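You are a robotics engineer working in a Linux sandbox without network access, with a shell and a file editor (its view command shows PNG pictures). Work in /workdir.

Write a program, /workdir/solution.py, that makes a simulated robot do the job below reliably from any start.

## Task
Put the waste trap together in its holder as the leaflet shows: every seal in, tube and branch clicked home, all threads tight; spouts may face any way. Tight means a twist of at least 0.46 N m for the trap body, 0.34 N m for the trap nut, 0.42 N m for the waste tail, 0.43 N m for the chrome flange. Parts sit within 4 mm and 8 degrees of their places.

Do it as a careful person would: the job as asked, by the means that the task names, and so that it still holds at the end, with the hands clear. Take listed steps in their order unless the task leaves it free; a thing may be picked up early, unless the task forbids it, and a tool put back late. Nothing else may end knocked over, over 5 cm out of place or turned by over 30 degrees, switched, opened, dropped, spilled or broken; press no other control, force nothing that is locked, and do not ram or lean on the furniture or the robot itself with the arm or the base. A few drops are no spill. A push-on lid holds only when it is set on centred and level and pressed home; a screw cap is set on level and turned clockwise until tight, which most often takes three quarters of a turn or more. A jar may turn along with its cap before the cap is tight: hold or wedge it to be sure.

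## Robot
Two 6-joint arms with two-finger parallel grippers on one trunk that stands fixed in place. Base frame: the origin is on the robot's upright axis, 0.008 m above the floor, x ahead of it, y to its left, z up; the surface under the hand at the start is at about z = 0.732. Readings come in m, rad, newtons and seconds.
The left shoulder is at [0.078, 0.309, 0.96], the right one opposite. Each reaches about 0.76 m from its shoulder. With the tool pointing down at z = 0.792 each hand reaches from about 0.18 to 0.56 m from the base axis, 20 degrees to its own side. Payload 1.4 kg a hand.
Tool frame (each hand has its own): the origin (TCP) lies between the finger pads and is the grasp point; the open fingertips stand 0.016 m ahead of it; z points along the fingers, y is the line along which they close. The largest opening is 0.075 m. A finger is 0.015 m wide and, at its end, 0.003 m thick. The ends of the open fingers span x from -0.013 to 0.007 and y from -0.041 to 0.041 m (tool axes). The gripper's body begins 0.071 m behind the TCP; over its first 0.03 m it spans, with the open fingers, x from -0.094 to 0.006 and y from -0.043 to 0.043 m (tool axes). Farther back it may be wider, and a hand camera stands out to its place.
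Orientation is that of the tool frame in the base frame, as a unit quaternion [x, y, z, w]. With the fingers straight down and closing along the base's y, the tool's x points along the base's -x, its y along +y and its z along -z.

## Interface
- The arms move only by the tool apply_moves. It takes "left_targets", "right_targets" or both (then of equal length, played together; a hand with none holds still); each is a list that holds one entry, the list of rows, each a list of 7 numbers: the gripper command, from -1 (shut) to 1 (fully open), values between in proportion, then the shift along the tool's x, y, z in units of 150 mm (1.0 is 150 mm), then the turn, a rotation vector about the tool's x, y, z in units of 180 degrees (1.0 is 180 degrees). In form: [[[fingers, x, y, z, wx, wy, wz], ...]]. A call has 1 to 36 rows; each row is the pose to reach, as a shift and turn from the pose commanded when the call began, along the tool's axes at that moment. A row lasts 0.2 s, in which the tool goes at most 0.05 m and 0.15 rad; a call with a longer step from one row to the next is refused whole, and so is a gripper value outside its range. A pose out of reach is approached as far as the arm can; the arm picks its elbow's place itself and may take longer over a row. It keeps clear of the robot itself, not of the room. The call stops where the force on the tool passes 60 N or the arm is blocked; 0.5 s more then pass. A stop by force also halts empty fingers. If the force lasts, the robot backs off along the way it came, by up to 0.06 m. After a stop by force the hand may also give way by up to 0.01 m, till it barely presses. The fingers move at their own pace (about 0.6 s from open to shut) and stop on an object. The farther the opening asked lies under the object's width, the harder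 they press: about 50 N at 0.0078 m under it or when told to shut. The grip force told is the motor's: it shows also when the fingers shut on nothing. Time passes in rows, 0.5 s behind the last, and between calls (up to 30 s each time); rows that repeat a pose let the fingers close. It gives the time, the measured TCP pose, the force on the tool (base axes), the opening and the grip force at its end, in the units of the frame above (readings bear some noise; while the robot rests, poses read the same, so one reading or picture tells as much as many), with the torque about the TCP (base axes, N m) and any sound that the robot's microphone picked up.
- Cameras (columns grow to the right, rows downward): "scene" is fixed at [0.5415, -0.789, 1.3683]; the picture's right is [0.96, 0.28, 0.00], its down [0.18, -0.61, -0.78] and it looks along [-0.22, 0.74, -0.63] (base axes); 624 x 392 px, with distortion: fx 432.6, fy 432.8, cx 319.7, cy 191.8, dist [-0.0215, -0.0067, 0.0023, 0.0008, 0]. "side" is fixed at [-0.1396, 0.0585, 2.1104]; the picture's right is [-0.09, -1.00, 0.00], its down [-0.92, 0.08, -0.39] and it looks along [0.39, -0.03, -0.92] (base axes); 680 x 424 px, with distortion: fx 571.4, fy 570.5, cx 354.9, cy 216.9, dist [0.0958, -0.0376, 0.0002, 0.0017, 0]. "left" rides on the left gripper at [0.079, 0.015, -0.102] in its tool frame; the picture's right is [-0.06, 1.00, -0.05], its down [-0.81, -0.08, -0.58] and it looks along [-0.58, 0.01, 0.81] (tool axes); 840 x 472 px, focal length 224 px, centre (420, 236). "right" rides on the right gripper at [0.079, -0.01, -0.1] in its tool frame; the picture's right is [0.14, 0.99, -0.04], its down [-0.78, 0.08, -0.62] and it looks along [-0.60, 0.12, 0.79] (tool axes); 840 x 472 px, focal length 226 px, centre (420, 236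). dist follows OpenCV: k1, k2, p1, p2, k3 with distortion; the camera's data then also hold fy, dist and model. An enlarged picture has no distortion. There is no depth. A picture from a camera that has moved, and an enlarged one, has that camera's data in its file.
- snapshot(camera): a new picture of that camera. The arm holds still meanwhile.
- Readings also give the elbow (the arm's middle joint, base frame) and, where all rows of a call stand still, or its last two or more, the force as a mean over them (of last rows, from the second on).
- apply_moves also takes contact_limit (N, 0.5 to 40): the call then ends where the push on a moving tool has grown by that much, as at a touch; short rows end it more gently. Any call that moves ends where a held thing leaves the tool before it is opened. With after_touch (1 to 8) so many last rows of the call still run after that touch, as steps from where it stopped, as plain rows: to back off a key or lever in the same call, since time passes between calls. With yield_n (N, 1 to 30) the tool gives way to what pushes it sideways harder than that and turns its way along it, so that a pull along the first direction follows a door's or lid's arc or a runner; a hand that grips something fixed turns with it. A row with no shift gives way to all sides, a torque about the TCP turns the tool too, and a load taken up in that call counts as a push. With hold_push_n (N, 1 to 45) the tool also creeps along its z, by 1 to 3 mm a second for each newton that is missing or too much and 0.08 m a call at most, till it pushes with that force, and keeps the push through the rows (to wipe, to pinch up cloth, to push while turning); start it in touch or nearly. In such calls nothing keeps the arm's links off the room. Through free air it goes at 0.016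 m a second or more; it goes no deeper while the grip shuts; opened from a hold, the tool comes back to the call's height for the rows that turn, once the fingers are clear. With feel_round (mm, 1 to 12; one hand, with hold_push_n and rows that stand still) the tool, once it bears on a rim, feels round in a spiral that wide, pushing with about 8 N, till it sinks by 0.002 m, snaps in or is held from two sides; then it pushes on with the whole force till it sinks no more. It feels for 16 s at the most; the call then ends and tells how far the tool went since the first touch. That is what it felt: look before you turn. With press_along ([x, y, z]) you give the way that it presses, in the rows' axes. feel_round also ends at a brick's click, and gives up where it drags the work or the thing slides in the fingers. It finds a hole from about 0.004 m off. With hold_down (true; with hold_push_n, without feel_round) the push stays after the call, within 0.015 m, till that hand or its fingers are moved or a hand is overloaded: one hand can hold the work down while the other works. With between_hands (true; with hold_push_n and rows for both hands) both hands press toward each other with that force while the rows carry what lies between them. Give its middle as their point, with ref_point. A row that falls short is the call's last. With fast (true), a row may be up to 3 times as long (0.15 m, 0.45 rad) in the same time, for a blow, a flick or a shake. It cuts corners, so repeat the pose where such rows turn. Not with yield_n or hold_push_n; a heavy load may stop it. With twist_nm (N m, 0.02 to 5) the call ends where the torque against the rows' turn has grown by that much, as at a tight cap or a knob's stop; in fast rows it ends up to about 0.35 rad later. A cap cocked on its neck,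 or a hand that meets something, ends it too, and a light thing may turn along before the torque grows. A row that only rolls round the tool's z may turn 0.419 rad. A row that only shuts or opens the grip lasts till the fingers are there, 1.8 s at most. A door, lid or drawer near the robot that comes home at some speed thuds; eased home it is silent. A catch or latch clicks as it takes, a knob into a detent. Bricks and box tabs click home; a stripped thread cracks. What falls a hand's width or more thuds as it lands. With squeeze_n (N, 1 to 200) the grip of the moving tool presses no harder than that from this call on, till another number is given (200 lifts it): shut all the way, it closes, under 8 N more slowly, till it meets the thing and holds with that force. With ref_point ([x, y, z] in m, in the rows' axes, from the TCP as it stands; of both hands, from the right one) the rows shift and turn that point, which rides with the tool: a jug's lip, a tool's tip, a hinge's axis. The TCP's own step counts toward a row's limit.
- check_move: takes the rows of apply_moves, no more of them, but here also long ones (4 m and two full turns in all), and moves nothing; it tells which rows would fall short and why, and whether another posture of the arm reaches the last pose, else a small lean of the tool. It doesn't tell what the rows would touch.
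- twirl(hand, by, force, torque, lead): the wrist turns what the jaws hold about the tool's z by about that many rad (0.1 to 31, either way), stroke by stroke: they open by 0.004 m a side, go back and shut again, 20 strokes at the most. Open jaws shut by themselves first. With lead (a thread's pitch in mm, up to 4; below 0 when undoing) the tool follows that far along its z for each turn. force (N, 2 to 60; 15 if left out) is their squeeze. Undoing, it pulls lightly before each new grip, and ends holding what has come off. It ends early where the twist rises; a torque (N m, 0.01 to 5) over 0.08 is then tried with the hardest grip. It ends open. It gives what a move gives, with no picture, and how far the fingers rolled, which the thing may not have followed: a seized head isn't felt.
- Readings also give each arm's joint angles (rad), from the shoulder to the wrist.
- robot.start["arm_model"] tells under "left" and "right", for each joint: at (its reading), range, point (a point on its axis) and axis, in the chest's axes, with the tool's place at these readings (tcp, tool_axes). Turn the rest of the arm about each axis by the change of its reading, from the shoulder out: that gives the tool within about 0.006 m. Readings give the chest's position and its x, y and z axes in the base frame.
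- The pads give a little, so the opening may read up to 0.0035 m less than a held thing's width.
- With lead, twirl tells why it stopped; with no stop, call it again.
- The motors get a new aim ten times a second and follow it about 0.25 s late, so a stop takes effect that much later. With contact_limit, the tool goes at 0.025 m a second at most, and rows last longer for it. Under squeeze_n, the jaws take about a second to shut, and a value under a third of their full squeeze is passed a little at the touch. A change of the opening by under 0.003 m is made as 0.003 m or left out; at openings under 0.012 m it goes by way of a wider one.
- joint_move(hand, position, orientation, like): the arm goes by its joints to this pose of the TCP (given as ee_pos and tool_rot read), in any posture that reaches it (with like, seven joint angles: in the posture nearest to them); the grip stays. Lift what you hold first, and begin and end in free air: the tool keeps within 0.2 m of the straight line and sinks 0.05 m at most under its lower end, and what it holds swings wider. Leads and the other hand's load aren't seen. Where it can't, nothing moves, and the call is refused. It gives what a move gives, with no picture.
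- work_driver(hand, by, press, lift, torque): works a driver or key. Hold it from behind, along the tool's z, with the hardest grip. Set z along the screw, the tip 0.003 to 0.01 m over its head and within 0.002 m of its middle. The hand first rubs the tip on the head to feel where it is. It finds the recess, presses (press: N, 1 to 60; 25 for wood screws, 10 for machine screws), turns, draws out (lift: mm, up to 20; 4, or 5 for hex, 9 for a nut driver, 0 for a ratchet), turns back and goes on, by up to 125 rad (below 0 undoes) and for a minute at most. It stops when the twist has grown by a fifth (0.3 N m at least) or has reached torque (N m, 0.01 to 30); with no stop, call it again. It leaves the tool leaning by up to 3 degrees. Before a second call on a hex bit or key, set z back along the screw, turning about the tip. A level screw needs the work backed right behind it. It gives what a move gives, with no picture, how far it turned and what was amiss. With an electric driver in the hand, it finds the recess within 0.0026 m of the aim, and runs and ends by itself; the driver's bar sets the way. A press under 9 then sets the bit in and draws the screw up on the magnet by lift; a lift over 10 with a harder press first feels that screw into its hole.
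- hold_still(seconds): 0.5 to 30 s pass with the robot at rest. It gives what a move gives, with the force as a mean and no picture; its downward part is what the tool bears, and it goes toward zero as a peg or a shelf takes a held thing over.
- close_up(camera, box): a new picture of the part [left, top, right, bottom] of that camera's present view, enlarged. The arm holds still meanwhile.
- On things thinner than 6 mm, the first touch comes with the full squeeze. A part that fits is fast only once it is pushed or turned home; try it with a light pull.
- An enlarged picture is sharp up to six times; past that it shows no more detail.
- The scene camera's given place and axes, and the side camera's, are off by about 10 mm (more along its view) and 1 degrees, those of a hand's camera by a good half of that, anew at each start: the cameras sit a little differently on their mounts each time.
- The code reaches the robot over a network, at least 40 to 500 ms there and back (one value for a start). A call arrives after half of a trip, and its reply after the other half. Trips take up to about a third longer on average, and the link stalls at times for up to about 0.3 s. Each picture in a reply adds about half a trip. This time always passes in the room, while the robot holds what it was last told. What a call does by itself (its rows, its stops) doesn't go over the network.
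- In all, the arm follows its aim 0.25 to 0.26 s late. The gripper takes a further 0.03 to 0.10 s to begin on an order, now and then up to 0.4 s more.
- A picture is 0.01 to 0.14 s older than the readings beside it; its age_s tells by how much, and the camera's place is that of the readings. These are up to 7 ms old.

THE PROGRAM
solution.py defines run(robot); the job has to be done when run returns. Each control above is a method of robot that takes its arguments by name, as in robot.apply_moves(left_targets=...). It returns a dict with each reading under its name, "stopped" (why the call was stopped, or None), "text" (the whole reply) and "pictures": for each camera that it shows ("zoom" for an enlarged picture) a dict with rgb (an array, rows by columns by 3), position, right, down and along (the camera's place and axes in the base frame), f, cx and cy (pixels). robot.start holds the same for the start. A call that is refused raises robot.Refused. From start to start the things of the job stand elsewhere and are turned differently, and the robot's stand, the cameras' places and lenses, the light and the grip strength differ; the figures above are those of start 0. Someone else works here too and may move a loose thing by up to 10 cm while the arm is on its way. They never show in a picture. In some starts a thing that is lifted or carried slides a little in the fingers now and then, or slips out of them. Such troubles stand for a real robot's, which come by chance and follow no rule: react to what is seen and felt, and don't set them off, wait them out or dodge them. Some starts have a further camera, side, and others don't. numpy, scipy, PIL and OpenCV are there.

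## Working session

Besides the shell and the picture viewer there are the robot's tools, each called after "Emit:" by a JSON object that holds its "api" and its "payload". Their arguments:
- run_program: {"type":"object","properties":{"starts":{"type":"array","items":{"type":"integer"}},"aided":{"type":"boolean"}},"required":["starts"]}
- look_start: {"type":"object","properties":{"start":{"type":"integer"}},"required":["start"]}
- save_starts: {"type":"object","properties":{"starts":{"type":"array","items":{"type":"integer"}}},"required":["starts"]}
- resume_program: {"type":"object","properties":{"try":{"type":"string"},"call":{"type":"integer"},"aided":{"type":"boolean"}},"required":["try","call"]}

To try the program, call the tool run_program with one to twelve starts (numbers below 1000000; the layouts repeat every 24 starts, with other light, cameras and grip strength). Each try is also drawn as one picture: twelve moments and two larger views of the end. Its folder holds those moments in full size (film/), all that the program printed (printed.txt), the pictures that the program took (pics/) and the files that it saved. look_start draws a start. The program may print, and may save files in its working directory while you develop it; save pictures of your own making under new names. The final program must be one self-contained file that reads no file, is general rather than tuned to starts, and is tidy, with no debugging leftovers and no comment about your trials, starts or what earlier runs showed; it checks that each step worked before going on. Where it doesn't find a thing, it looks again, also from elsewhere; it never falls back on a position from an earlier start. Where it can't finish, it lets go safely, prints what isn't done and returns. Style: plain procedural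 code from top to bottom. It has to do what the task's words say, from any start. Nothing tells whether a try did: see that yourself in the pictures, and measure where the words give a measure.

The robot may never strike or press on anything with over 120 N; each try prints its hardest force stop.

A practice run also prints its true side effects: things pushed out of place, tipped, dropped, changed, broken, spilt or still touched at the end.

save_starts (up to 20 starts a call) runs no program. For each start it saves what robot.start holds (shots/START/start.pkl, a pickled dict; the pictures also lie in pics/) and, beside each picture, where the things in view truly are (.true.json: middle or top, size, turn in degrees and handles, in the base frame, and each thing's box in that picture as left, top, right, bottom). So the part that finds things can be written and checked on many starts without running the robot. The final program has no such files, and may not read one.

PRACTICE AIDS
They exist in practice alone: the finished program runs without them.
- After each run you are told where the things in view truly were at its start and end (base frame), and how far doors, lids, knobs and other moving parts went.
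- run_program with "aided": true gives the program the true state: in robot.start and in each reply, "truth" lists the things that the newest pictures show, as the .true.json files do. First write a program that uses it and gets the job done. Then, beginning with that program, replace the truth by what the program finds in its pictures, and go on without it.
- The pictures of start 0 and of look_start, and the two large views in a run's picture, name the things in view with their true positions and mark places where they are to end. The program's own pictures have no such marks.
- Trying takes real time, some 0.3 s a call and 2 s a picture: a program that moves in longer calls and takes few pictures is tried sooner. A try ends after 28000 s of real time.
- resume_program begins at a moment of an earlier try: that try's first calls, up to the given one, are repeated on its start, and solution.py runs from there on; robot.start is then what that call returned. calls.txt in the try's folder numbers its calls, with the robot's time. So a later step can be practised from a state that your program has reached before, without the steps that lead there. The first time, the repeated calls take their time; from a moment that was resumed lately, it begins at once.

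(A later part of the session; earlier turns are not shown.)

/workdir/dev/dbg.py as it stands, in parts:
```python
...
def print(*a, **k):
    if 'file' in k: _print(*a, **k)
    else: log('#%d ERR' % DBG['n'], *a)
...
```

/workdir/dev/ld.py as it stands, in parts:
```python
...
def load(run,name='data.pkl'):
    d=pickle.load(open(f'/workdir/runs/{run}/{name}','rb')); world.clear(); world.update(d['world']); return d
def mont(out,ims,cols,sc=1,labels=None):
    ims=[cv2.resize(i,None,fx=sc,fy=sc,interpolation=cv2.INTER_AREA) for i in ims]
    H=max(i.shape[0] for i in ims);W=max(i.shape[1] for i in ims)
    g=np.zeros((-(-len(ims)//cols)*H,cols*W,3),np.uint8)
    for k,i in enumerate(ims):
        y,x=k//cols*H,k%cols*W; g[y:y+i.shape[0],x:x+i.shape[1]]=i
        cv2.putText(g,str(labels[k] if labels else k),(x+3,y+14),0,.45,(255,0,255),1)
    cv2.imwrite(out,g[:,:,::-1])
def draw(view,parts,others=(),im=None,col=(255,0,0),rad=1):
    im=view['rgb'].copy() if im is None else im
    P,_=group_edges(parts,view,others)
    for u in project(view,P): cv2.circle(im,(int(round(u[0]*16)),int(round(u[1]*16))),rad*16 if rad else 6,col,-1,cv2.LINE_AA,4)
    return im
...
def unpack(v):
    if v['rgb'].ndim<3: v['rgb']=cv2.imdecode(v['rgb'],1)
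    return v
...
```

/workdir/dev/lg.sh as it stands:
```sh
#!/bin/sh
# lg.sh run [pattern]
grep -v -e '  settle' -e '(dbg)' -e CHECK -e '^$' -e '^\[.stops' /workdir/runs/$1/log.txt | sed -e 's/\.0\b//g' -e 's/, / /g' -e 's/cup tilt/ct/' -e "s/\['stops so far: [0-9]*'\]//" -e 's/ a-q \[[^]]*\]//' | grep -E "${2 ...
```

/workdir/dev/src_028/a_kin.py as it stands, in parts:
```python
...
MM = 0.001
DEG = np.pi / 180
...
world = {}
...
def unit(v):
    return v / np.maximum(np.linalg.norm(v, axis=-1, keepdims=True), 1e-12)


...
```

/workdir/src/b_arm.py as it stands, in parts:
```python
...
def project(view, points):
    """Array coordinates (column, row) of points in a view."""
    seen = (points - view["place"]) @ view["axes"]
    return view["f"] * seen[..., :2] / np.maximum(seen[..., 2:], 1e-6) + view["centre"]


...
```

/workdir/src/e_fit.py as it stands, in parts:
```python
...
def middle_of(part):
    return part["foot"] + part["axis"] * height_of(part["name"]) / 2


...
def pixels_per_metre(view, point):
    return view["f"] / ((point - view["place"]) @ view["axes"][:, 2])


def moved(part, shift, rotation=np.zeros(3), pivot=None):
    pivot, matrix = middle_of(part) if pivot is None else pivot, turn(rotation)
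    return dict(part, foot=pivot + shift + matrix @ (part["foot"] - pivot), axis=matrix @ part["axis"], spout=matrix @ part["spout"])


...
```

View /workdir/dev/a.png

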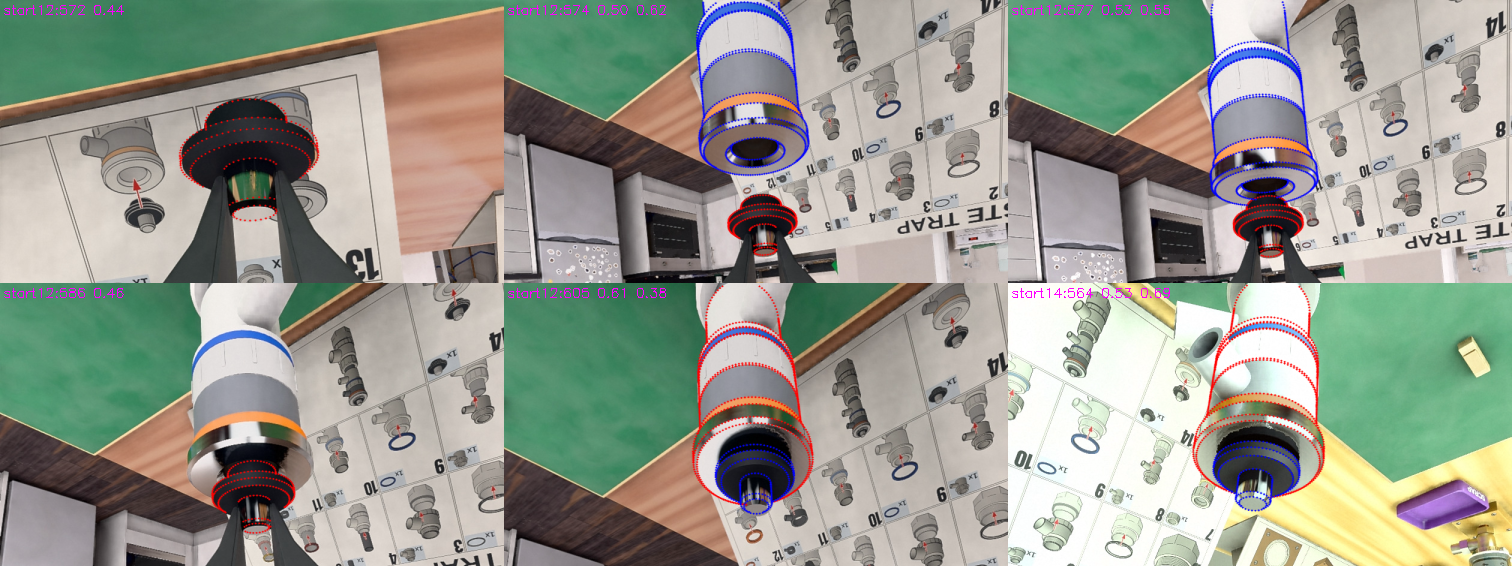

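```bash
cd /workdir && cat dev/ld.py dev/ov.py && cat > dev/t26.py <<'EOF'
exec(open('/workdir/dev/ld.py').read())
for run,lo in (('033_start12',386),('033_start14',330)):
    for f in sorted(glob.glob(f'/workdir/runs/{run}/m/*.pkl')):
        n=int(os.path.basename(f)[:3])
        if n<lo: continue
        d=pickle.load(open(f,'rb')); a=d['after']
        T=d['truth']
        if len(a)>1:
            p=[x for x in a if x['name']=='hose branch']
            top=a[-1]
            print(run[-2:],n,d['view']['hand'][0],top['name'],np.round((middle_of(top)-T[top['name']]['centre'])*1e3,1),np.round(top['axis'][:2]/DEG,1),round(d['share'],2))
        elif a[0]['name'] in('basin stopper','chrome flange'):
            print(run[-2:],n,d['view']['hand'][0],'      held',a[0]['name'],np.round((middle_of(a[0])-T[a[0]['name']]['centre'])*1e3,1),round(d['share'],2))
print(T['basin stopper'],T['chrome flange'])
EOF
python3 dev/t26.py
```

```text
import glob,pickle,sys,os
for _f in sorted(glob.glob('/workdir/src/[a-y]_*.py')): exec(compile(open(_f).read(),_f,'exec'))
np.set_printoptions(precision=3,suppress=True,linewidth=200)
def load(run,name='data.pkl'):
    d=pickle.load(open(f'/workdir/runs/{run}/{name}','rb')); world.clear(); world.update(d['world']); return d
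def mont(out,ims,cols,sc=1,labels=None):
    ims=[cv2.resize(i,None,fx=sc,fy=sc,interpolation=cv2.INTER_AREA) for i in ims]
    H=max(i.shape[0] for i in ims);W=max(i.shape[1] for i in ims)
    g=np.zeros((-(-len(ims)//cols)*H,cols*W,3),np.uint8)
    for k,i in enumerate(ims):
        y,x=k//cols*H,k%cols*W; g[y:y+i.shape[0],x:x+i.shape[1]]=i
        cv2.putText(g,str(labels[k] if labels else k),(x+3,y+14),0,.45,(255,0,255),1)
    cv2.imwrite(out,g[:,:,::-1])
def draw(view,parts,others=(),im=None,col=(255,0,0),rad=1):
    im=view['rgb'].copy() if im is None else im
    P,_=group_edges(parts,view,others)
    for u in project(view,P): cv2.circle(im,(int(round(u[0]*16)),int(round(u[1]*16))),rad*16 if rad else 6,col,-1,cv2.LINE_AA,4)
    return im
def tsolid(t):
    c=np.array([*t['centre'][:2],t['foot_top_z'][0]])
    if t['name'] in('trap body','hose branch','overflow collar'): c=c-heading(t['yaw']*DEG)*(t['size'][0]-t['size'][1])/2
    return solid(t['name'],c)
def unpack(v):
    if v['rgb'].ndim<3: v['rgb']=cv2.imdecode(v['rgb'],1)
    return v
sys.path.insert(0,'/workdir/dev'); import truth as TR, time
def survey_data(s):
    d=load(f'008_start{s}'); f=pickle.load(open(f'/workdir/runs/008_start{s}/fit.pkl','rb'))
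    for h in HANDS: world[h]['fit']=f[h]
    T=TR.truth(s); T.update(d['truth'])
    return [locate_camera(unpack(v)) for v in d['views']],T
def rigid(A,B,scale=False):
    a,b=A.mean(0),B.mean(0); U,S,Vt=np.linalg.svd((B-b).T@(A-a)); D=np.eye(len(a)); D[-1,-1]=np.linalg.det(U@Vt); R=U@D@Vt
    k=(S*np.diag(D)).sum()/((A-a)**2).sum() if scale else 1
    return k*R,b-k*R@a
def top_map(views,parts,area=None):
    area=world['board']['area'] if area is None else area; z=board_height()+.014
    w=view_weights(views,area,z)**2; w/=w.sum(0)+1e-6; im=np.uint8(sum(a[...,None]*from_above(v,v['rgb'],area,z) for v,a in zip(views,w)))
    u=lambda p:tuple(int(x) for x in np.round((p[:2]-area[0])/CELL)[::-1])
    for p in parts:
        if abs(p['axis'][2])>.7: cv2.circle(im,u(p['foot']),int(radius_of(p['name'])/CELL)+2,(255,0,255),1)
        else: cv2.line(im,u(p['foot']),u(p['foot']+p['axis']*height_of(p['name'])),(255,0,0),2)
        if p['spout'].any(): cv2.line(im,u(p['foot']),u(p['foot']+.05*p['spout']),(255,0,0),2)
        if 'bar' in p: cv2.line(im,u(p['foot']-.035*p['bar']),u(p['foot']+.035*p['bar']),(255,0,0),1)
        cv2.putText(im,p['name'].split()[0 if p['name'] in RINGS else -1][:4]+'%.0f'%(100*p.get('score',0)),u(middle_of(p)+[.045,-.035,0]),0,.5,(255,255,0),1)
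    return im
def found(s):
    world.clear(); world.update(pickle.load(open(f'/workdir/runs/008_start{s}/world.pkl','rb')))
    world['bars']=[p for p in world['parts'].values() if p['name'] in RINGS]
    for h in HANDS: world[h]['load']=None
# overlays: ov.py cols scale run:n[,n..] ...
exec(open('/workdir/dev/ld.py').read())
ims=[];lab=[]
for a in sys.argv[3:]:
    run,ns=a.split(':'); world.update(pickle.load(open(sorted(glob.glob(f'/workdir/runs/{run}/ck*.pkl'))[0],'rb'))[1])
    for n in ns.split(','):
        im=None; l=run[4:]+':'+n
        for f in sorted(glob.glob(f'/workdir/runs/{run}/m/{int(n):03d}_*.pkl'),key=lambda f:int(f.split('_')[-1][:-4]))[:2]:
            d=pickle.load(open(f,'rb')); v=unpack(d['view']); im=draw(v,d['after'],d['others'],im,col=(255,0,0) if im is None else (0,0,255)); l+=' %.2f'%d['share']
        ims.append(im); lab.append(l)
mont('/workdir/dev/a.png',ims,int(sys.argv[1]),float(sys.argv[2]),lab)
12 386 l blue washer [-7.1 -2.6 -6.1] [0.1 0.5] 0.47
12 388 l blue washer [-6.9 -2.  -5.5] [0.1 0.4] 0.51
12 450 l waste tail [-7.6 -2.9 -5.6] [0.8 0.1] 0.59
12 453 l waste tail [-7.8 -2.5 -5.5] [0.7 0.1] 0.61
12 462 l waste tail [-7.6 -3.1 -5.7] [0.7 0.1] 0.63
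12 490 l overflow collar [-17.7  -5.1  -4.4] [0.6 0.3] 0.55
12 492 l overflow collar [-17.6  -4.3  -4.2] [0.1 0.6] 0.49
12 497 l overflow collar [-17.5  -3.8  -4.3] [0.1 0.6] 0.49
12 502 l overflow collar [-17.3  -4.6  -4.4] [0.5 0.3] 0.55
12 507 l overflow collar [-18.1  -4.6  -3.9] [0.  0.5] 0.51
12 509 l overflow collar [-17.2  -3.9  -4.2] [0.6 0.2] 0.49
12 511 l       held chrome flange [-12.6  -2.4  -3.7] 0.8
12 517 l       held chrome flange [-12.3  -2.3  -2.6] 0.72
12 519 l       held chrome flange [-6.  -3.  -5.3] 0.65
12 519 l orange sink seal [-7.6 -2.9 -5.5] [1.7 5.4] 0.57
12 525 l       held chrome flange [-5.7 -0.5 -5.4] 0.67
12 525 l orange sink seal [-6.6  0.3 -5.3] [1.6 5.4] 0.53
12 529 l       held chrome flange [-5.3  0.1 -5.2] 0.66
12 529 l orange sink seal [-6.5  0.2 -5.3] [1.6 5.4] 0.56
12 537 l       held chrome flange [-6.7  0.1 -5.1] 0.7
12 566 l       held basin stopper [-7.4 -1.3 -5.6] 0.75
12 572 l       held basin stopper [-3.4 -1.9 -6.6] 0.44
12 574 l       held basin stopper [ 2.7 -5.4 -7.1] 0.5
12 574 l chrome flange [-6.6 -2.5 -6.1] [0.6 0.3] 0.62
12 577 l       held basin stopper [ 1.6 -5.3 -7.8] 0.53
12 577 l chrome flange [-6.4 -2.2 -6.2] [0.6 0.3] 0.55
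12 586 l       held basin stopper [ 1.3 -5.5 -8.4] 0.46
12 590 l       held basin stopper [ 2.5 -4.9 -7.5] 0.52
12 590 l chrome flange [-6.1 -1.9 -5.8] [0.4 0.4] 0.56
12 598 l       held basin stopper [ 0.5 -5.5 -8.6] 0.44
12 605 l chrome flange [-6.3 -2.4 -5.8] [0.3 0.3] 0.61
12 605 l       held basin stopper [-5.8 -2.4 -6.8] 0.38
12 605 l       held basin stopper [-5.1 -2.7 -6. ] 0.62
12 605 l       held basin stopper [-5.1 -2.7 -5.9] 0.61
14 347 r hose branch [ 1.4 23.7 -5.5] [ 0.4 -0.1] 0.62
14 349 r hose branch [ 1.5 23.5 -5.1] [ 0.3 -0.1] 0.6
14 358 r hose branch [ 1.5 22.6 -5.3] [ 0.3 -0.1] 0.53
14 367 r blue washer [ 4.4 13.4 -4.9] [ 0.3 -0.3] 0.58
14 371 r blue washer [ 4.5 13.6 -5. ] [ 0.1 -0.4] 0.52
14 415 r waste tail [ 4.6 11.9 -5.4] [ 0.4 -0.1] 0.58
14 417 r waste tail [ 4.9 11.4 -5.5] [ 0.3 -0.1] 0.51
14 428 r waste tail [ 4.3 12.  -5.1] [ 0.4 -0.2] 0.48
14 442 r overflow collar [ 9.8 21.3 -4. ] [ 0.3 -0.2] 0.4
14 448 r overflow collar [ 9.1 21.3 -3.9] [-0.1 -0.1] 0.4
14 453 r overflow collar [ 9.5 21.4 -4.3] [ 0.1 -0.2] 0.42
14 455 r overflow collar [ 9.4 21.7 -4.2] [ 0.2 -0.3] 0.4
14 460 r overflow collar [ 8.9 20.3 -4.1] [-0.6 -0.4] 0.49
14 463 r overflow collar [ 8.3 21.5 -4.6] [-0.5 -0.4] 0.49
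14 465 r overflow collar [ 8.8 21.5 -4.3] [ 0.3 -0.3] 0.4
14 467 r       held chrome flange [11.3  4.9 -1.6] 0.81
14 471 r       held chrome flange [11.3  4.9 -1.2] 0.84
14 473 r       held chrome flange [ 6.2 12.5 -5.1] 0.64
14 473 r orange sink seal [ 5.4 12.9 -5.1] [-0.  -5.8] 0.6
14 478 r       held chrome flange [ 6.  12.  -6.1] 0.68
14 478 r orange sink seal [ 5.8 11.9 -5.6] [ 0.  -5.7] 0.56
14 486 r       held chrome flange [ 5.1 11.5 -5. ] 0.71
14 514 l       held basin stopper [-2.  15.9 -6.4] 0.72
14 520 l       held basin stopper [-0.3 15.5 -7.6] 0.58
14 522 l       held basin stopper [ 3.5  4.1 -3.4] 0.62
14 532 r       held basin stopper [ 2.2 10.9 -3. ] 0.75
14 537 r       held basin stopper [ 4.8 13.3 -3.9] 0.65
14 539 r       held basin stopper [ 8.5 14.7 -5.9] 0.61
14 539 r chrome flange [ 4.9 13.3 -6.1] [ 0.2 -0.3] 0.59
14 545 r       held basin stopper [ 9.6 15.4 -6. ] 0.58
14 545 r chrome flange [ 5.1 13.7 -5.7] [ 0.1 -0.4] 0.52
14 552 r       held basin stopper [ 9.7 15.6 -7.2] 0.58
14 564 r chrome flange [ 4.8 13.9 -5.5] [-0.1 -0.5] 0.53
14 564 r       held basin stopper [ 4.9 13.7 -5.3] 0.69
14 564 r       held basin stopper [ 4.9 13.7 -5.3] 0.69
14 564 r       held basin stopper [ 5.1 13.7 -2.4] 0.26
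{'name': 'basin stopper', 'centre': [0.507, -0.135, 0.995], 'size': [0.038, 0.038, 0.028], 'yaw': -163.0, 'tilt': 1, 'foot_top_z': [0.981, 1.009]} {'name': 'chrome flange', 'centre': [0.507, -0.135, 0.975], 'size': [0.058, 0.058, 0.028], 'yaw': 60.0, 'tilt': 0, 'foot_top_z': [0.961, 0.989]}
```

```bash
cd /workdir && cat dev/prof.py && cat > dev/t27.py <<'EOF'
exec(open('/workdir/dev/ld.py').read())
ims=[]
for run,n,off in (('033_start12',574,[-6.4,-2.3,-6]),('033_start12',586,[-6.4,-2.3,-6]),('033_start12',572,[-8,-1.3,-5.6]),('033_start14',539,[4.9,13.5,-5.8]),('033_start14',537,[2.2,10.9,-3]),('033_start14',532,[2.2,10.9,-3])):
    world.update(pickle.load(open(sorted(glob.glob(f'/workdir/runs/{run}/ck*.pkl'))[0],'rb'))[1])
    f=sorted(glob.glob(f'/workdir/runs/{run}/m/{n}_*.pkl'))[0]
    d=pickle.load(open(f,'rb')); a=d['after'][0]; v=unpack(d['view']); T=d['truth']
    want=np.array(T['basin stopper']['centre'])+np.array(off)*MM
    line=unit(middle_of(a)-v['place']); b=moved(a,((want-middle_of(a))@line)*line)
    print(n,(want-middle_of(a))@line, np.linalg.norm(middle_of(a)-v['place']), (want-middle_of(b))*1e3)
    c=project(v,middle_of(b)); s=pixels_per_metre(v,middle_of(b)); k=500/(0.048*s)
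    M=np.array([[k,0,250-k*c[0]],[0,k,220-k*c[1]]]); im=cv2.warpAffine(v['rgb'],M,(500,440),flags=cv2.INTER_CUBIC)
    im=np.uint8(255*(im/255.)**0.6)
    v2=dict(v,rgb=im,f=v['f']*k,centre=v['centre']*k+M[:,2])
    ims.append(draw(v2,[b],rad=1)[::-1,::-1].copy())
mont('/workdir/dev/a.png',ims,3,1)
EOF
python3 dev/t27.py
```

```text
# joint fit of section dimensions: equal radii / heights are tied
def fit_sections(names,items,fixed_r={},iters=(1.5,1.2,1.0,.7,.5,.4,.4),rs=1.,tilt=1.):
    """items: list of [view, parts(list, rigid), others]"""
    base={n:np.array(SECTIONS[n],float) for n in names}; var=[]
    for n in names:
        b=base[n]
        var+=[(n,0,v) for v in sorted(set(b[:,0])) if v>0]+[(n,1,v) for v in sorted(set(b[:,1])) if 0<v<b[:,1].max()]
    x=np.zeros(len(var)); sp=np.array([.02 if (n,v) in fixed_r and k==0 else rs for n,k,v in var])
    def setx(x):
        for n in names:
            b=base[n].copy()
            for (m,k,v),dx in zip(var,x):
                if m==n: b[base[n][:,k]==v,k]+=dx
            SECTIONS[n]=[tuple(r) for r in b]
        world.pop('filled',None)
    for reach in iters:
        H=np.diag(sp**-2.); g=-x/sp**2; Q=[]
        for it in items:
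            view,parts,others=it; world[view['hand']]=view.get('w',world.get(view['hand']))
            parts,q=refine(parts,[view],others,tilt_spread=tilt*DEG,reaches=(reach,reach)); it[1]=parts; Q.append(q)
            A=[];B=[];r=[];w=[]
            for p in parts:
                P,Dr=visible_edges(p,view,[o for o in(*parts,*others) if o is not p])
                if len(P)<5: continue
                sc=pixels_per_metre(view,middle_of(p)); px=project(view,P); nr=edge_normals(view,P,Dr)
                miss,clear=nearest_edges(view,px,nr,max(reach*MM*sc,1.5)); bl=max(.35*reach*MM*sc,.5)
                S=np.transpose([((project(view,P+1e-5*e)-px)*nr).sum(1)*1e5 for e in np.eye(3)])
                o=P-p['foot']; hh=o@p['axis']; rad=o-hh[:,None]*p['axis']; rr=np.linalg.norm(rad,axis=1); rim=np.abs(Dr@p['axis'])<.5
                Bm=np.zeros((len(P),len(var)))
                for j,((n,k,v),dx) in enumerate(zip(var,x)):
                    if n!=p['name']: continue
                    if k==0: Bm[:,j]=(np.abs(rr/MM-v-dx)<1e-4)*(S*unit(rad)).sum(1)*MM
                    else: Bm[:,j]=(np.abs(hh/MM-v-dx)<1e-4)*rim*(S@p['axis'])*MM
                A.append(np.c_[S,np.cross(P-middle_of(parts[-1]),S)]/bl);B.append(Bm/bl);r.append(miss/bl);w.append(.3*clear/(1+(miss/bl)**2))
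            if not A: continue
            A,B,r,w=map(np.concatenate,(A,B,r,w))
            Haa=A.T@(A*w[:,None])+np.diag(np.r_[[5*MM]*3,[tilt*DEG]*3]**-2.); Hab=A.T@(B*w[:,None]); K=np.linalg.solve(Haa,Hab)
            H+=B.T@(B*w[:,None])-Hab.T@K; g+=B.T@(w*r)-K.T@(A.T@(w*r))
        x=x+np.linalg.solve(H,g); setx(x)
    sd=np.sqrt(np.diag(np.linalg.inv(H)))
    for n in names: print('  ',n,' '.join('%s%.1f>%.2f(%.2f)'%('rz'[k],v,v+dx,s) for (m,k,v),dx,s in zip(var,x,sd) if m==n))
    print('     q',np.round(Q,2))
574 -0.009588800906757749 0.1491158253711005 [-0.302 -0.232 -0.929]
586 -0.00854251454655616 0.1489087655017162 [-0.466  0.385 -1.214]
572 -0.004565632892220874 0.14336069606973745 [-0.381  0.707 -0.815]
539 -0.003729533927768814 0.14906039692263043 [-0.284  0.453 -0.381]
537 -0.0035677308716644813 0.14946344909355574 [-0.384  0.184 -0.309]
532 2.3772514955118242e-05 0.16722387965119717 [-0.04   0.032 -0.002]
```

View /workdir/dev/a.png

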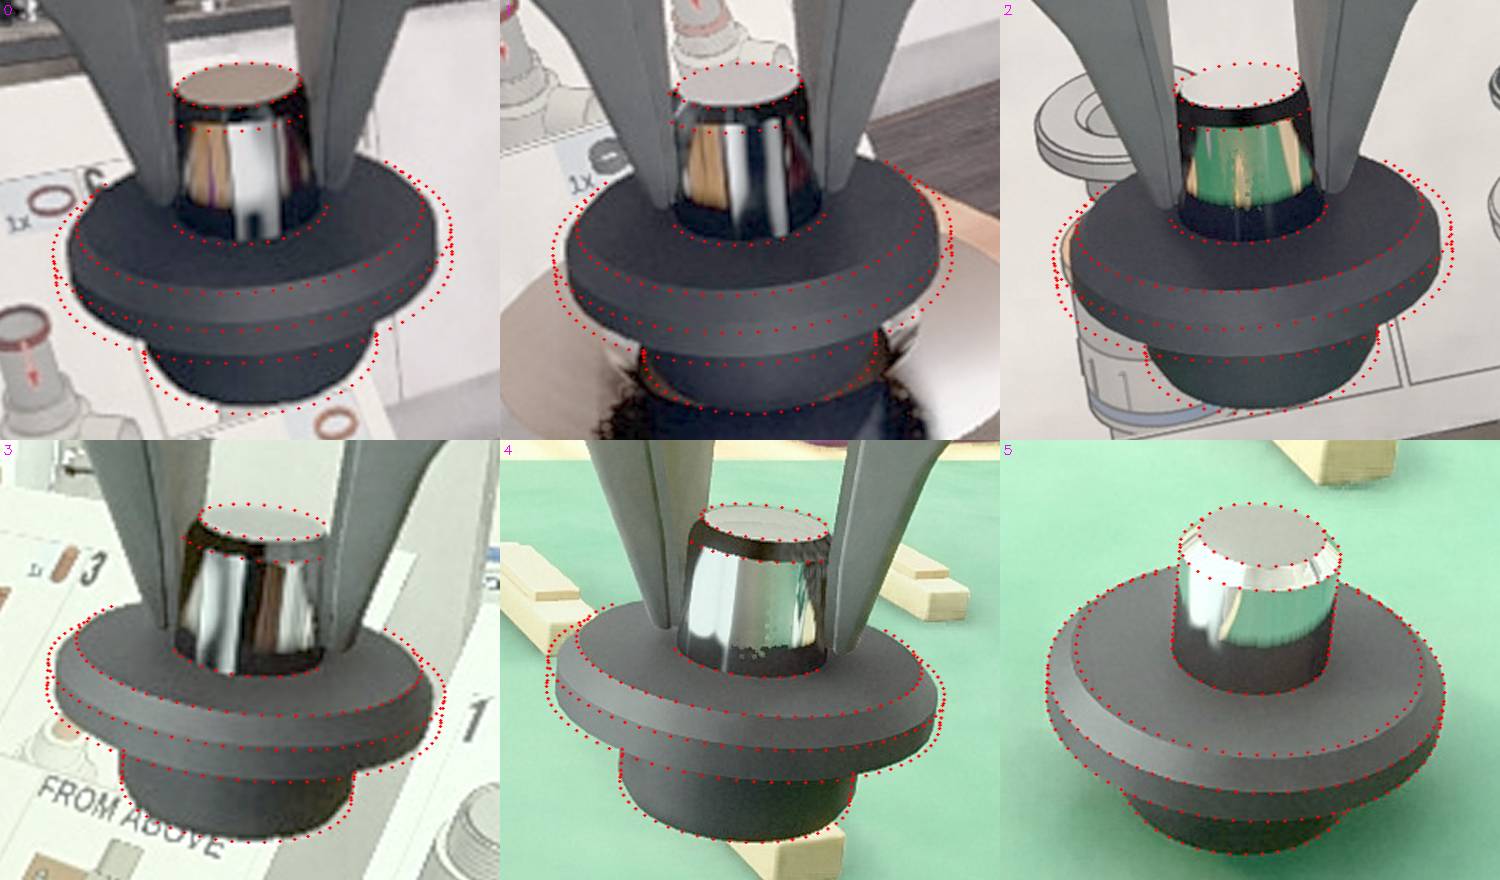

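```bash
cd /workdir; for r in runs/031_start* runs/033_start*; do b=$(basename $r); echo "== $b"; sh dev/lg.sh $b '.' 120 | awk '/PICK/{p=$3} /on trap (black|red|orange)/{print} /TEST/{print} /started/{ if (p=="yellow"||p=="chrome"|| (p=="trap" && !b)) print} /RESULT trap body/{b=1}' | sed -e 's/ seal//' -e 's/on trap //' -e 's/askew/a/' | cut -c1-100; done
```

```text
== 031_start0
#45 black cup [([0.3 -8.7] 2 -0.71) ([0.4 -12.1] 3 -0.74)] T [-7 10 -9] t48 ct0
#48 black cup [([9.1 -9.8] 39 0.84) ([9.5 -9.7] 35 0.77)] T [-7 10 -9] t48 ct0
#179 black cup [([1.4 4.6] 6 0.91) ([1.4 4.6] 6 0.89)] T [1 0 -6] t7 ct59
#307 black cup [([2.2 -8.1] 10 0) ([0.9 -9.5] 5 -0.19)] T [-6 -2 -6] t19 ct55
== 031_start1
#123 black cup [([6.6 -4.1] 25 0.8) ([6.7 -4.1] 25 0.78)] T [-7 2 -6] t26 ct0
#145 black cup [([2.2 -2.7] 9 0.9) ([2.2 -2.7] 9 0.87)] T [-2 2 -3] t9 ct0
#179 started? 0 [4.4 -0.9] a 1 T [4 -4 0] t1 ct0 T [-1 2 -5] t7 ct0
#194 started? 1 [1.4 -4.9] a 0 T [1 -0 -4] t1 ct0 T [0 0 -8] t1 ct0
#305 red pipe [([1 -3.7] 21 0.52) ([1.2 -3.6] 21 0.51)] T [0 2 -5] t21 ct0
#316 red pipe [([0.9 -4.5] 17 0.62) ([1 -4.5] 17 0.54)] T [1 0 -5] t17 ct0
#369 started? 0 [1.8 -0.7] a 0 T [-2 -1 -1] t0 ct0 T [0 0 -8] t8 ct0
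#385 started? 1 [0.7 -3.7] a 0 T [0 -1 -4] t0 ct0 T [0 0 -10] t7 ct0
== 031_start12
#85 black cup [([0.1 -5.8] 16 0.78) ([0.1 -5.8] 16 0.77)] T [0 0 -7] t16 ct0
#118 started? 0 [0.7 -6.5] a 0 T [-0 1 -7] t1 ct1 T [0 0 -10] t1 ct1
== 031_start13
#105 black cup [([0.5 -2.8] 7 0.9) ([0.5 -2.8] 7 0.9)] T [0 0 -4] t7 ct0
#135 started? 0 [1.2 -3.7] a 1 T [2 1 -5] t3 ct0 T [0 0 -9] t2 ct0
== 031_start14
#117 black cup [([0.3 -3.9] 10 0.88) ([0.3 -3.9] 10 0.84)] T [1 0 -6] t12 ct0
#141 started? 0 [0.8 -5.4] a 0 T [1 -0 -6] t1 ct1 T [1 0 -10] t1 ct1
#257 red pipe [([0.7 -35.8] 5 0.48) ([0.9 -29.4] 12 0.23)] T [-16 -4 -17] t83 ct0
#282 started? 0 [3.5 1.4] a 2 T [9 -1 4] t11 ct0 T [-17 -5 -19] t87 ct0
#296 started? 1 [1.8 -8.4] a 1 T [0 0 -6] t11 ct0 T [-205 -86 -148] t180 ct0
== 031_start15
#113 black cup [([7.1 -5.8] 31 0.92) ([7.1 -5.8] 31 0.92)] T [-8 3 -7] t32 ct0
#195 black cup [([1 -1.3] 12 0.13) ([0.2 -29.3] 9 -0.03)] T [2 1 -6] t4 ct58
#197 black cup [([0.5 -2.2] 3 0.87) ([0.4 -2.1] 3 0.84)] T [2 1 -6] t4 ct58
#221 started? 0 [1.1 1.4] a 1 T [0 1 -3] t2 ct58 T [3 0 -6] t2 ct58
#246 started? 1 [1.6 1.7] a 1 T [7 -2 -3] t1 ct60 T [4 0 -6] t1 ct60
#269 started? 2 [1.7 2.1] a 0 T [6 2 -3] t0 ct62 T [4 -1 -7] t1 ct62
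#299 started? 3 [3.4 5.1] a 4 T [7 1 -4] t4 ct63 T [5 1 -7] t3 ct63
#329 started? 4 [2.7 4.5] a 1 T [6 3 -2] t1 ct59 T [3 0 -6] t1 ct59
#359 started? 5 [0.9 6.6] a 3 T [6 4 -1] t2 ct58 T [3 0 -6] t3 ct58
#392 started? 0 [5.1 0.5] a 2 T [7 4 -3] t1 ct60 T [5 1 -6] t1 ct60
#420 started? 1 [3.1 -2.4] a 1 T [5 -3 -3] t2 ct60 T [5 0 -7] t2 ct60
#441 started? 2 [3.1 -3.9] a 1 T [0 -1 -3] t1 ct59 T [4 0 -6] t1 ct59
#542 started? 0 [1.8 -10.6] a 2 T [-2 -3 6] t1 ct60 T [4 -3 -6] t7 ct60
== 031_start16
#93 black cup [([1.9 0.8] 7 0.91) ([1.9 0.7] 7 0.89)] T [3 0 0] t7 ct0
#111 started? 0 [0.8 -5.1] a 2 T [1 0 -4] t2 ct0 T [0 1 -8] t2 ct0
#245 red pipe [([4.4 -5.6] 34 0.9) ([3.6 -6.4] 39 0.89)] T [-5 2 -6] t48 ct0
== 031_start2
#52 black cup [([1 -4.4] 6 0.86) ([0.5 -3] 7 0.81)] T [0 -1 -4] t7 ct0
#72 started? 0 [0.7 -6.5] a 1 T [-0 0 -5] t1 ct0 T [0 0 -9] t1 ct0
== 031_start3
#34 black cup [([0.9 -1.6] 8 0.89) ([0.9 -1.6] 8 0.87)] T [-1 0 -2] t8 ct0
#79 started? 0 [1.2 -3.8] a 0 T [2 -1 -7] t2 ct2 T [1 0 -10] t2 ct2
== 031_start5
#34 black cup [([7 -4.2] 28 0.87) ([7 -4.1] 28 0.85)] T [-8 -1 -5] t29 ct0
#83 black cup [([0.9 -6.2] 16 0.82) ([0.9 -6.2] 16 0.8)] T [-1 -1 -6] t16 ct0
#115 started? 0 [3.9 0.4] a 1 T [2 3 1] t1 ct0 T [0 -2 -6] t16 ct0
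#136 started? 1 [3.8 -0.8] a 0 T [4 3 -1] t1 ct0 T [0 0 -8] t13 ct0
#150 started? 2 [1.9 -5.3] a 1 T [2 -1 -5] t3 ct1 T [0 -1 -10] t0 ct1
== 033_start0
#38 black cup [0.7 -2.4] 7 0.78 T [0 -1 -2] t7 ct0
#70 started? 0 [2.6 -1.2] a 1 T [0 3 -1] t1 ct0 T [0 -1 -4] t1 ct0
#80 started? 1 [1.3 -6.1] a 2 T [-1 1 -5] t2 ct0 T [0 0 -9] t2 ct0
== 033_start1
#25 black cup [0.6 -5.4] 11 0.67 T [-1 0 -5] t11 ct0
#45 started? 0 [2.1 -6] a 1 T [-0 -1 -6] t0 ct0 T [0 -1 -10] t0 ct0
#319 red pipe [1.1 0.9] 11 0.68 T [-1 -1 2] t11 ct0
#348 started? 0 [4.6 4.6] a 2 T [3 0 1] t3 ct0 T [-1 0 -6] t6 ct0
#375 started? 1 [1.6 -7] a 1 T [1 0 -17] t1 ct1 T [0 0 -23] t5 ct1
== 033_start12
#27 black cup [0.7 -6.8] 20 0.75 T [0 1 -7] t20 ct0
#62 started? 0 [3.6 0.3] a 1 T [1 -3 0] t2 ct0 T [0 1 -8] t18 ct0
#78 started? 1 [0.3 -6] a 1 T [-0 1 -6] t1 ct1 T [0 0 -10] t1 ct1
#198 red pipe [0.5 -5.9] 21 0.51 T [-1 1 -5] t21 ct0
#222 started? 0 [3.5 2.4] a 0 T [3 -4 2] t1 ct0 T [0 1 -6] t21 ct0
#238 started? 1 [3.2 1.4] a 1 T [2 -4 1] t2 ct0 T [-1 0 -6] t17 ct0
#255 started? 2 [7 0] a 1 T [8 -3 0] t1 ct0 T [0 0 -8] t10 ct0
#266 red pipe [0.4 -8.6] 10 0.69 T [0 0 -8] t10 ct0
#284 started? 0 [0.8 -6.3] a 1 T [0 -1 -6] t1 ct0 T [0 0 -11] t1 ct0
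#509 orange sink [1.1 -2.2] 6 0.74 T [-1 1 -2] t6 ct0
#537 started? 0 [3.1 -12] a 1 T [0 0 -12] t1 ct1 T [-1 1 -2] t4 ct1
== 033_start14
#25 black cup [0.3 -5.7] 11 0.66 T [0 -1 -6] t11 ct0
#47 started? 0 [0.2 -4.7] a 1 T [-0 -0 -6] t0 ct0 T [0 0 -9] t0 ct0
#151 red pipe [1.5 -5] 22 0.64 T [0 -3 -4] t22 ct0
#179 started? 0 [1.7 3.2] a 0 T [0 2 4] t0 ct0 T [-1 -3 -4] t21 ct0
#196 started? 1 [0.4 2.3] a 0 T [0 3 1] t1 ct0 T [1 -1 -6] t18 ct0
#213 started? 2 [2.9 -0.1] a 1 T [3 3 0] t1 ct0 T [-1 0 -8] t10 ct0
#226 red pipe [0.5 -7.7] 10 0.75 T [0 0 -8] t10 ct0
#251 started? 0 [0.5 -6.4] a 1 T [0 1 -6] t1 ct0 T [-1 0 -11] t1 ct0
#465 orange sink [0.8 -2.2] 6 0.56 T [-2 -1 -2] t6 ct0
#486 started? 0 [0.6 -9.5] a 1 T [0 0 -10] t1 ct0 T [-2 -1 -2] t6 ct0
== 033_start17
#86 black cup [0.5 -4.8] 8 0.71 T [-1 -1 -4] t8 ct0
#107 started? 0 [0.8 -5.6] a 1 T [-1 0 -5] t1 ct0 T [0 0 -9] t1 ct0
== 033_start2
#29 black cup [1.4 -6.1] 21 0.5 T [2 -1 -6] t21 ct0
#49 started? 0 [5.8 1.3] a 2 T [1 -3 1] t7 ct0 T [1 0 -6] t19 ct0
#74 started? 1 [1 1.6] a 5 T [-0 -2 1] t4 ct0 T [3 -2 -6] t21 ct0
#95 started? 2 [2.6 2.2] a 2 T [-1 0 2] t6 ct0 T [4 -2 -6] t21 ct0
#107 black cup [3.5 -6.1] 21 0.49 T [4 -2 -6] t21 ct0
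#134 started? 0 [1 0.3] a 1 T [-2 1 1] t1 ct0 T [4 -2 -6] t21 ct0
#155 started? 1 [1.6 0.5] a 1 T [-2 1 1] t1 ct0 T [4 -1 -6] t21 ct0
#175 started? 2 [2.9 0.6] a 1 T [-3 1 1] t1 ct0 T [4 -1 -6] t21 ct0
#187 black cup [3.5 -6.1] 21 0.49 T [4 -1 -6] t21 ct0
#213 started? 0 [2.4 1.1] a 2 T [-1 1 1] t1 ct0 T [4 -1 -6] t21 ct0
#233 started? 1 [3.3 0.3] a 3 T [-2 2 1] t2 ct0 T [4 -2 -6] t21 ct0
#252 started? 2 [2.3 0.1] a 1 T [-0 0 0] t4 ct0 T [4 -1 -6] t21 ct0
#264 black cup [3.5 -6.1] 21 0.49 T [3 -1 -6] t21 ct0
#288 started? 0 [1.8 0.5] a 3 T [-1 0 1] t2 ct0 T [3 -1 -6] t21 ct0
#306 started? 1 [3.4 0.9] a 2 T [-3 2 1] t1 ct0 T [3 -1 -6] t21 ct0
#325 started? 2 [3.5 1.1] a 1 T [-3 2 1] t1 ct0 T [3 -1 -6] t21 ct0
#337 black cup [3 -6.1] 21 0.49 T [3 -1 -6] t21 ct0
#360 started? 0 [1.3 0.8] a 1 T [-1 0 1] t1 ct0 T [3 -1 -6] t21 ct0
#381 started? 1 [2.5 1.3] a 1 T [-2 1 1] t1 ct0 T [3 -1 -6] t21 ct0
#400 started? 2 [2.5 1.3] a 1 T [-2 2 1] t1 ct0 T [4 0 -6] t21 ct0
#412 black cup [2.9 -6.1] 21 0.43 T [3 -1 -6] t21 ct0
#443 started? 0 [1.4 1.2] a 2 T [-0 -0 1] t2 ct0 T [3 -1 -6] t21 ct0
#462 started? 1 [1.3 0.7] a 1 T [-1 2 2] t0 ct0 T [4 0 -6] t21 ct0
#487 started? 2 [1.5 0.7] a 2 T [-0 0 1] t1 ct0 T [4 -1 -6] t21 ct0
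#499 black cup [3.3 -6.2] 21 0.46 T [4 -1 -6] t21 ct0
#523 started? 0 [2.1 1.1] a 2 T [-0 0 1] t2 ct0 T [4 -1 -6] t21 ct0
#541 started? 1 [1.8 0.8] a 1 T [-1 2 2] t1 ct0 T [4 0 -6] t21 ct0
#560 started? 2 [2.9 1.4] a 2 T [-2 2 1] t1 ct0 T [4 -1 -6] t21 ct0
#572 black cup [3.2 -6.2] 21 0.47 T [4 -1 -6] t21 ct0
#593 started? 0 [1.2 0.5] a 1 T [-1 -0 1] t0 ct0 T [4 -1 -6] t21 ct0
#610 started? 1 [2.6 0.9] a 0 T [-3 2 1] t1 ct0 T [3 -1 -6] t20 ct0
#628 started? 2 [2.4 0.6] a 0 T [-3 1 1] t0 ct0 T [3 -1 -6] t20 ct0
== 033_start3
TEST off-centre
#31 black cup [2.2 -5.7] 16 0.52 T [2 0 -5] t16 ct0
#51 started? 0 [0.4 -5.9] a 0 T [0 0 -6] t0 ct0 T [1 0 -10] t0 ct0
== 033_start5
TEST off-centre
#29 black cup [3.5 -6] 23 0.56 T [1 4 -5] t23 ct0
#58 started? 0 [4.4 3.3] a 1 T [0 -3 3] t1 ct0 T [1 4 -5] t22 ct0
#77 started? 1 [3.9 1.4] a 1 T [-1 -3 3] t1 ct0 T [0 5 -4] t18 ct0
#96 started? 2 [3.9 0.9] a 1 T [0 -3 2] t1 ct0 T [0 3 -4] t13 ct0
#108 black cup [2.2 -5.6] 13 0.62 T [0 3 -4] t13 ct0
#130 started? 0 [5.6 0.6] a 1 T [-1 -6 0] t1 ct0 T [1 2 -5] t13 ct0
#153 started? 1 [3.3 -0.5] a 1 T [-2 -4 0] t1 ct0 T [1 1 -6] t13 ct0
#169 started? 2 [4.9 -0.7] a 1 T [2 -2 0] t0 ct0 T [0 0 -7] t6 ct0
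#181 black cup [1.1 -7.9] 6 0.81 T [0 0 -6] t6 ct0
#202 started? 0 [0.4 -6.3] a 0 T [0 0 -7] t1 ct1 T [0 0 -10] t1 ct1
TEST off-centre
#334 red pipe [4.7 -7.3] 52 0.56 T [-1 7 -7] t52 ct0
#347 red pipe [0.7 -31.9] 1 0.01 T [-26 137 -130] t90 ct0
#349 red pipe [14.6 -13.3] 83 0.02 T [-26 137 -130] t90 ct0
#352 red pipe [14.7 -14.4] 83 0 T [-26 137 -130] t90 ct0
```

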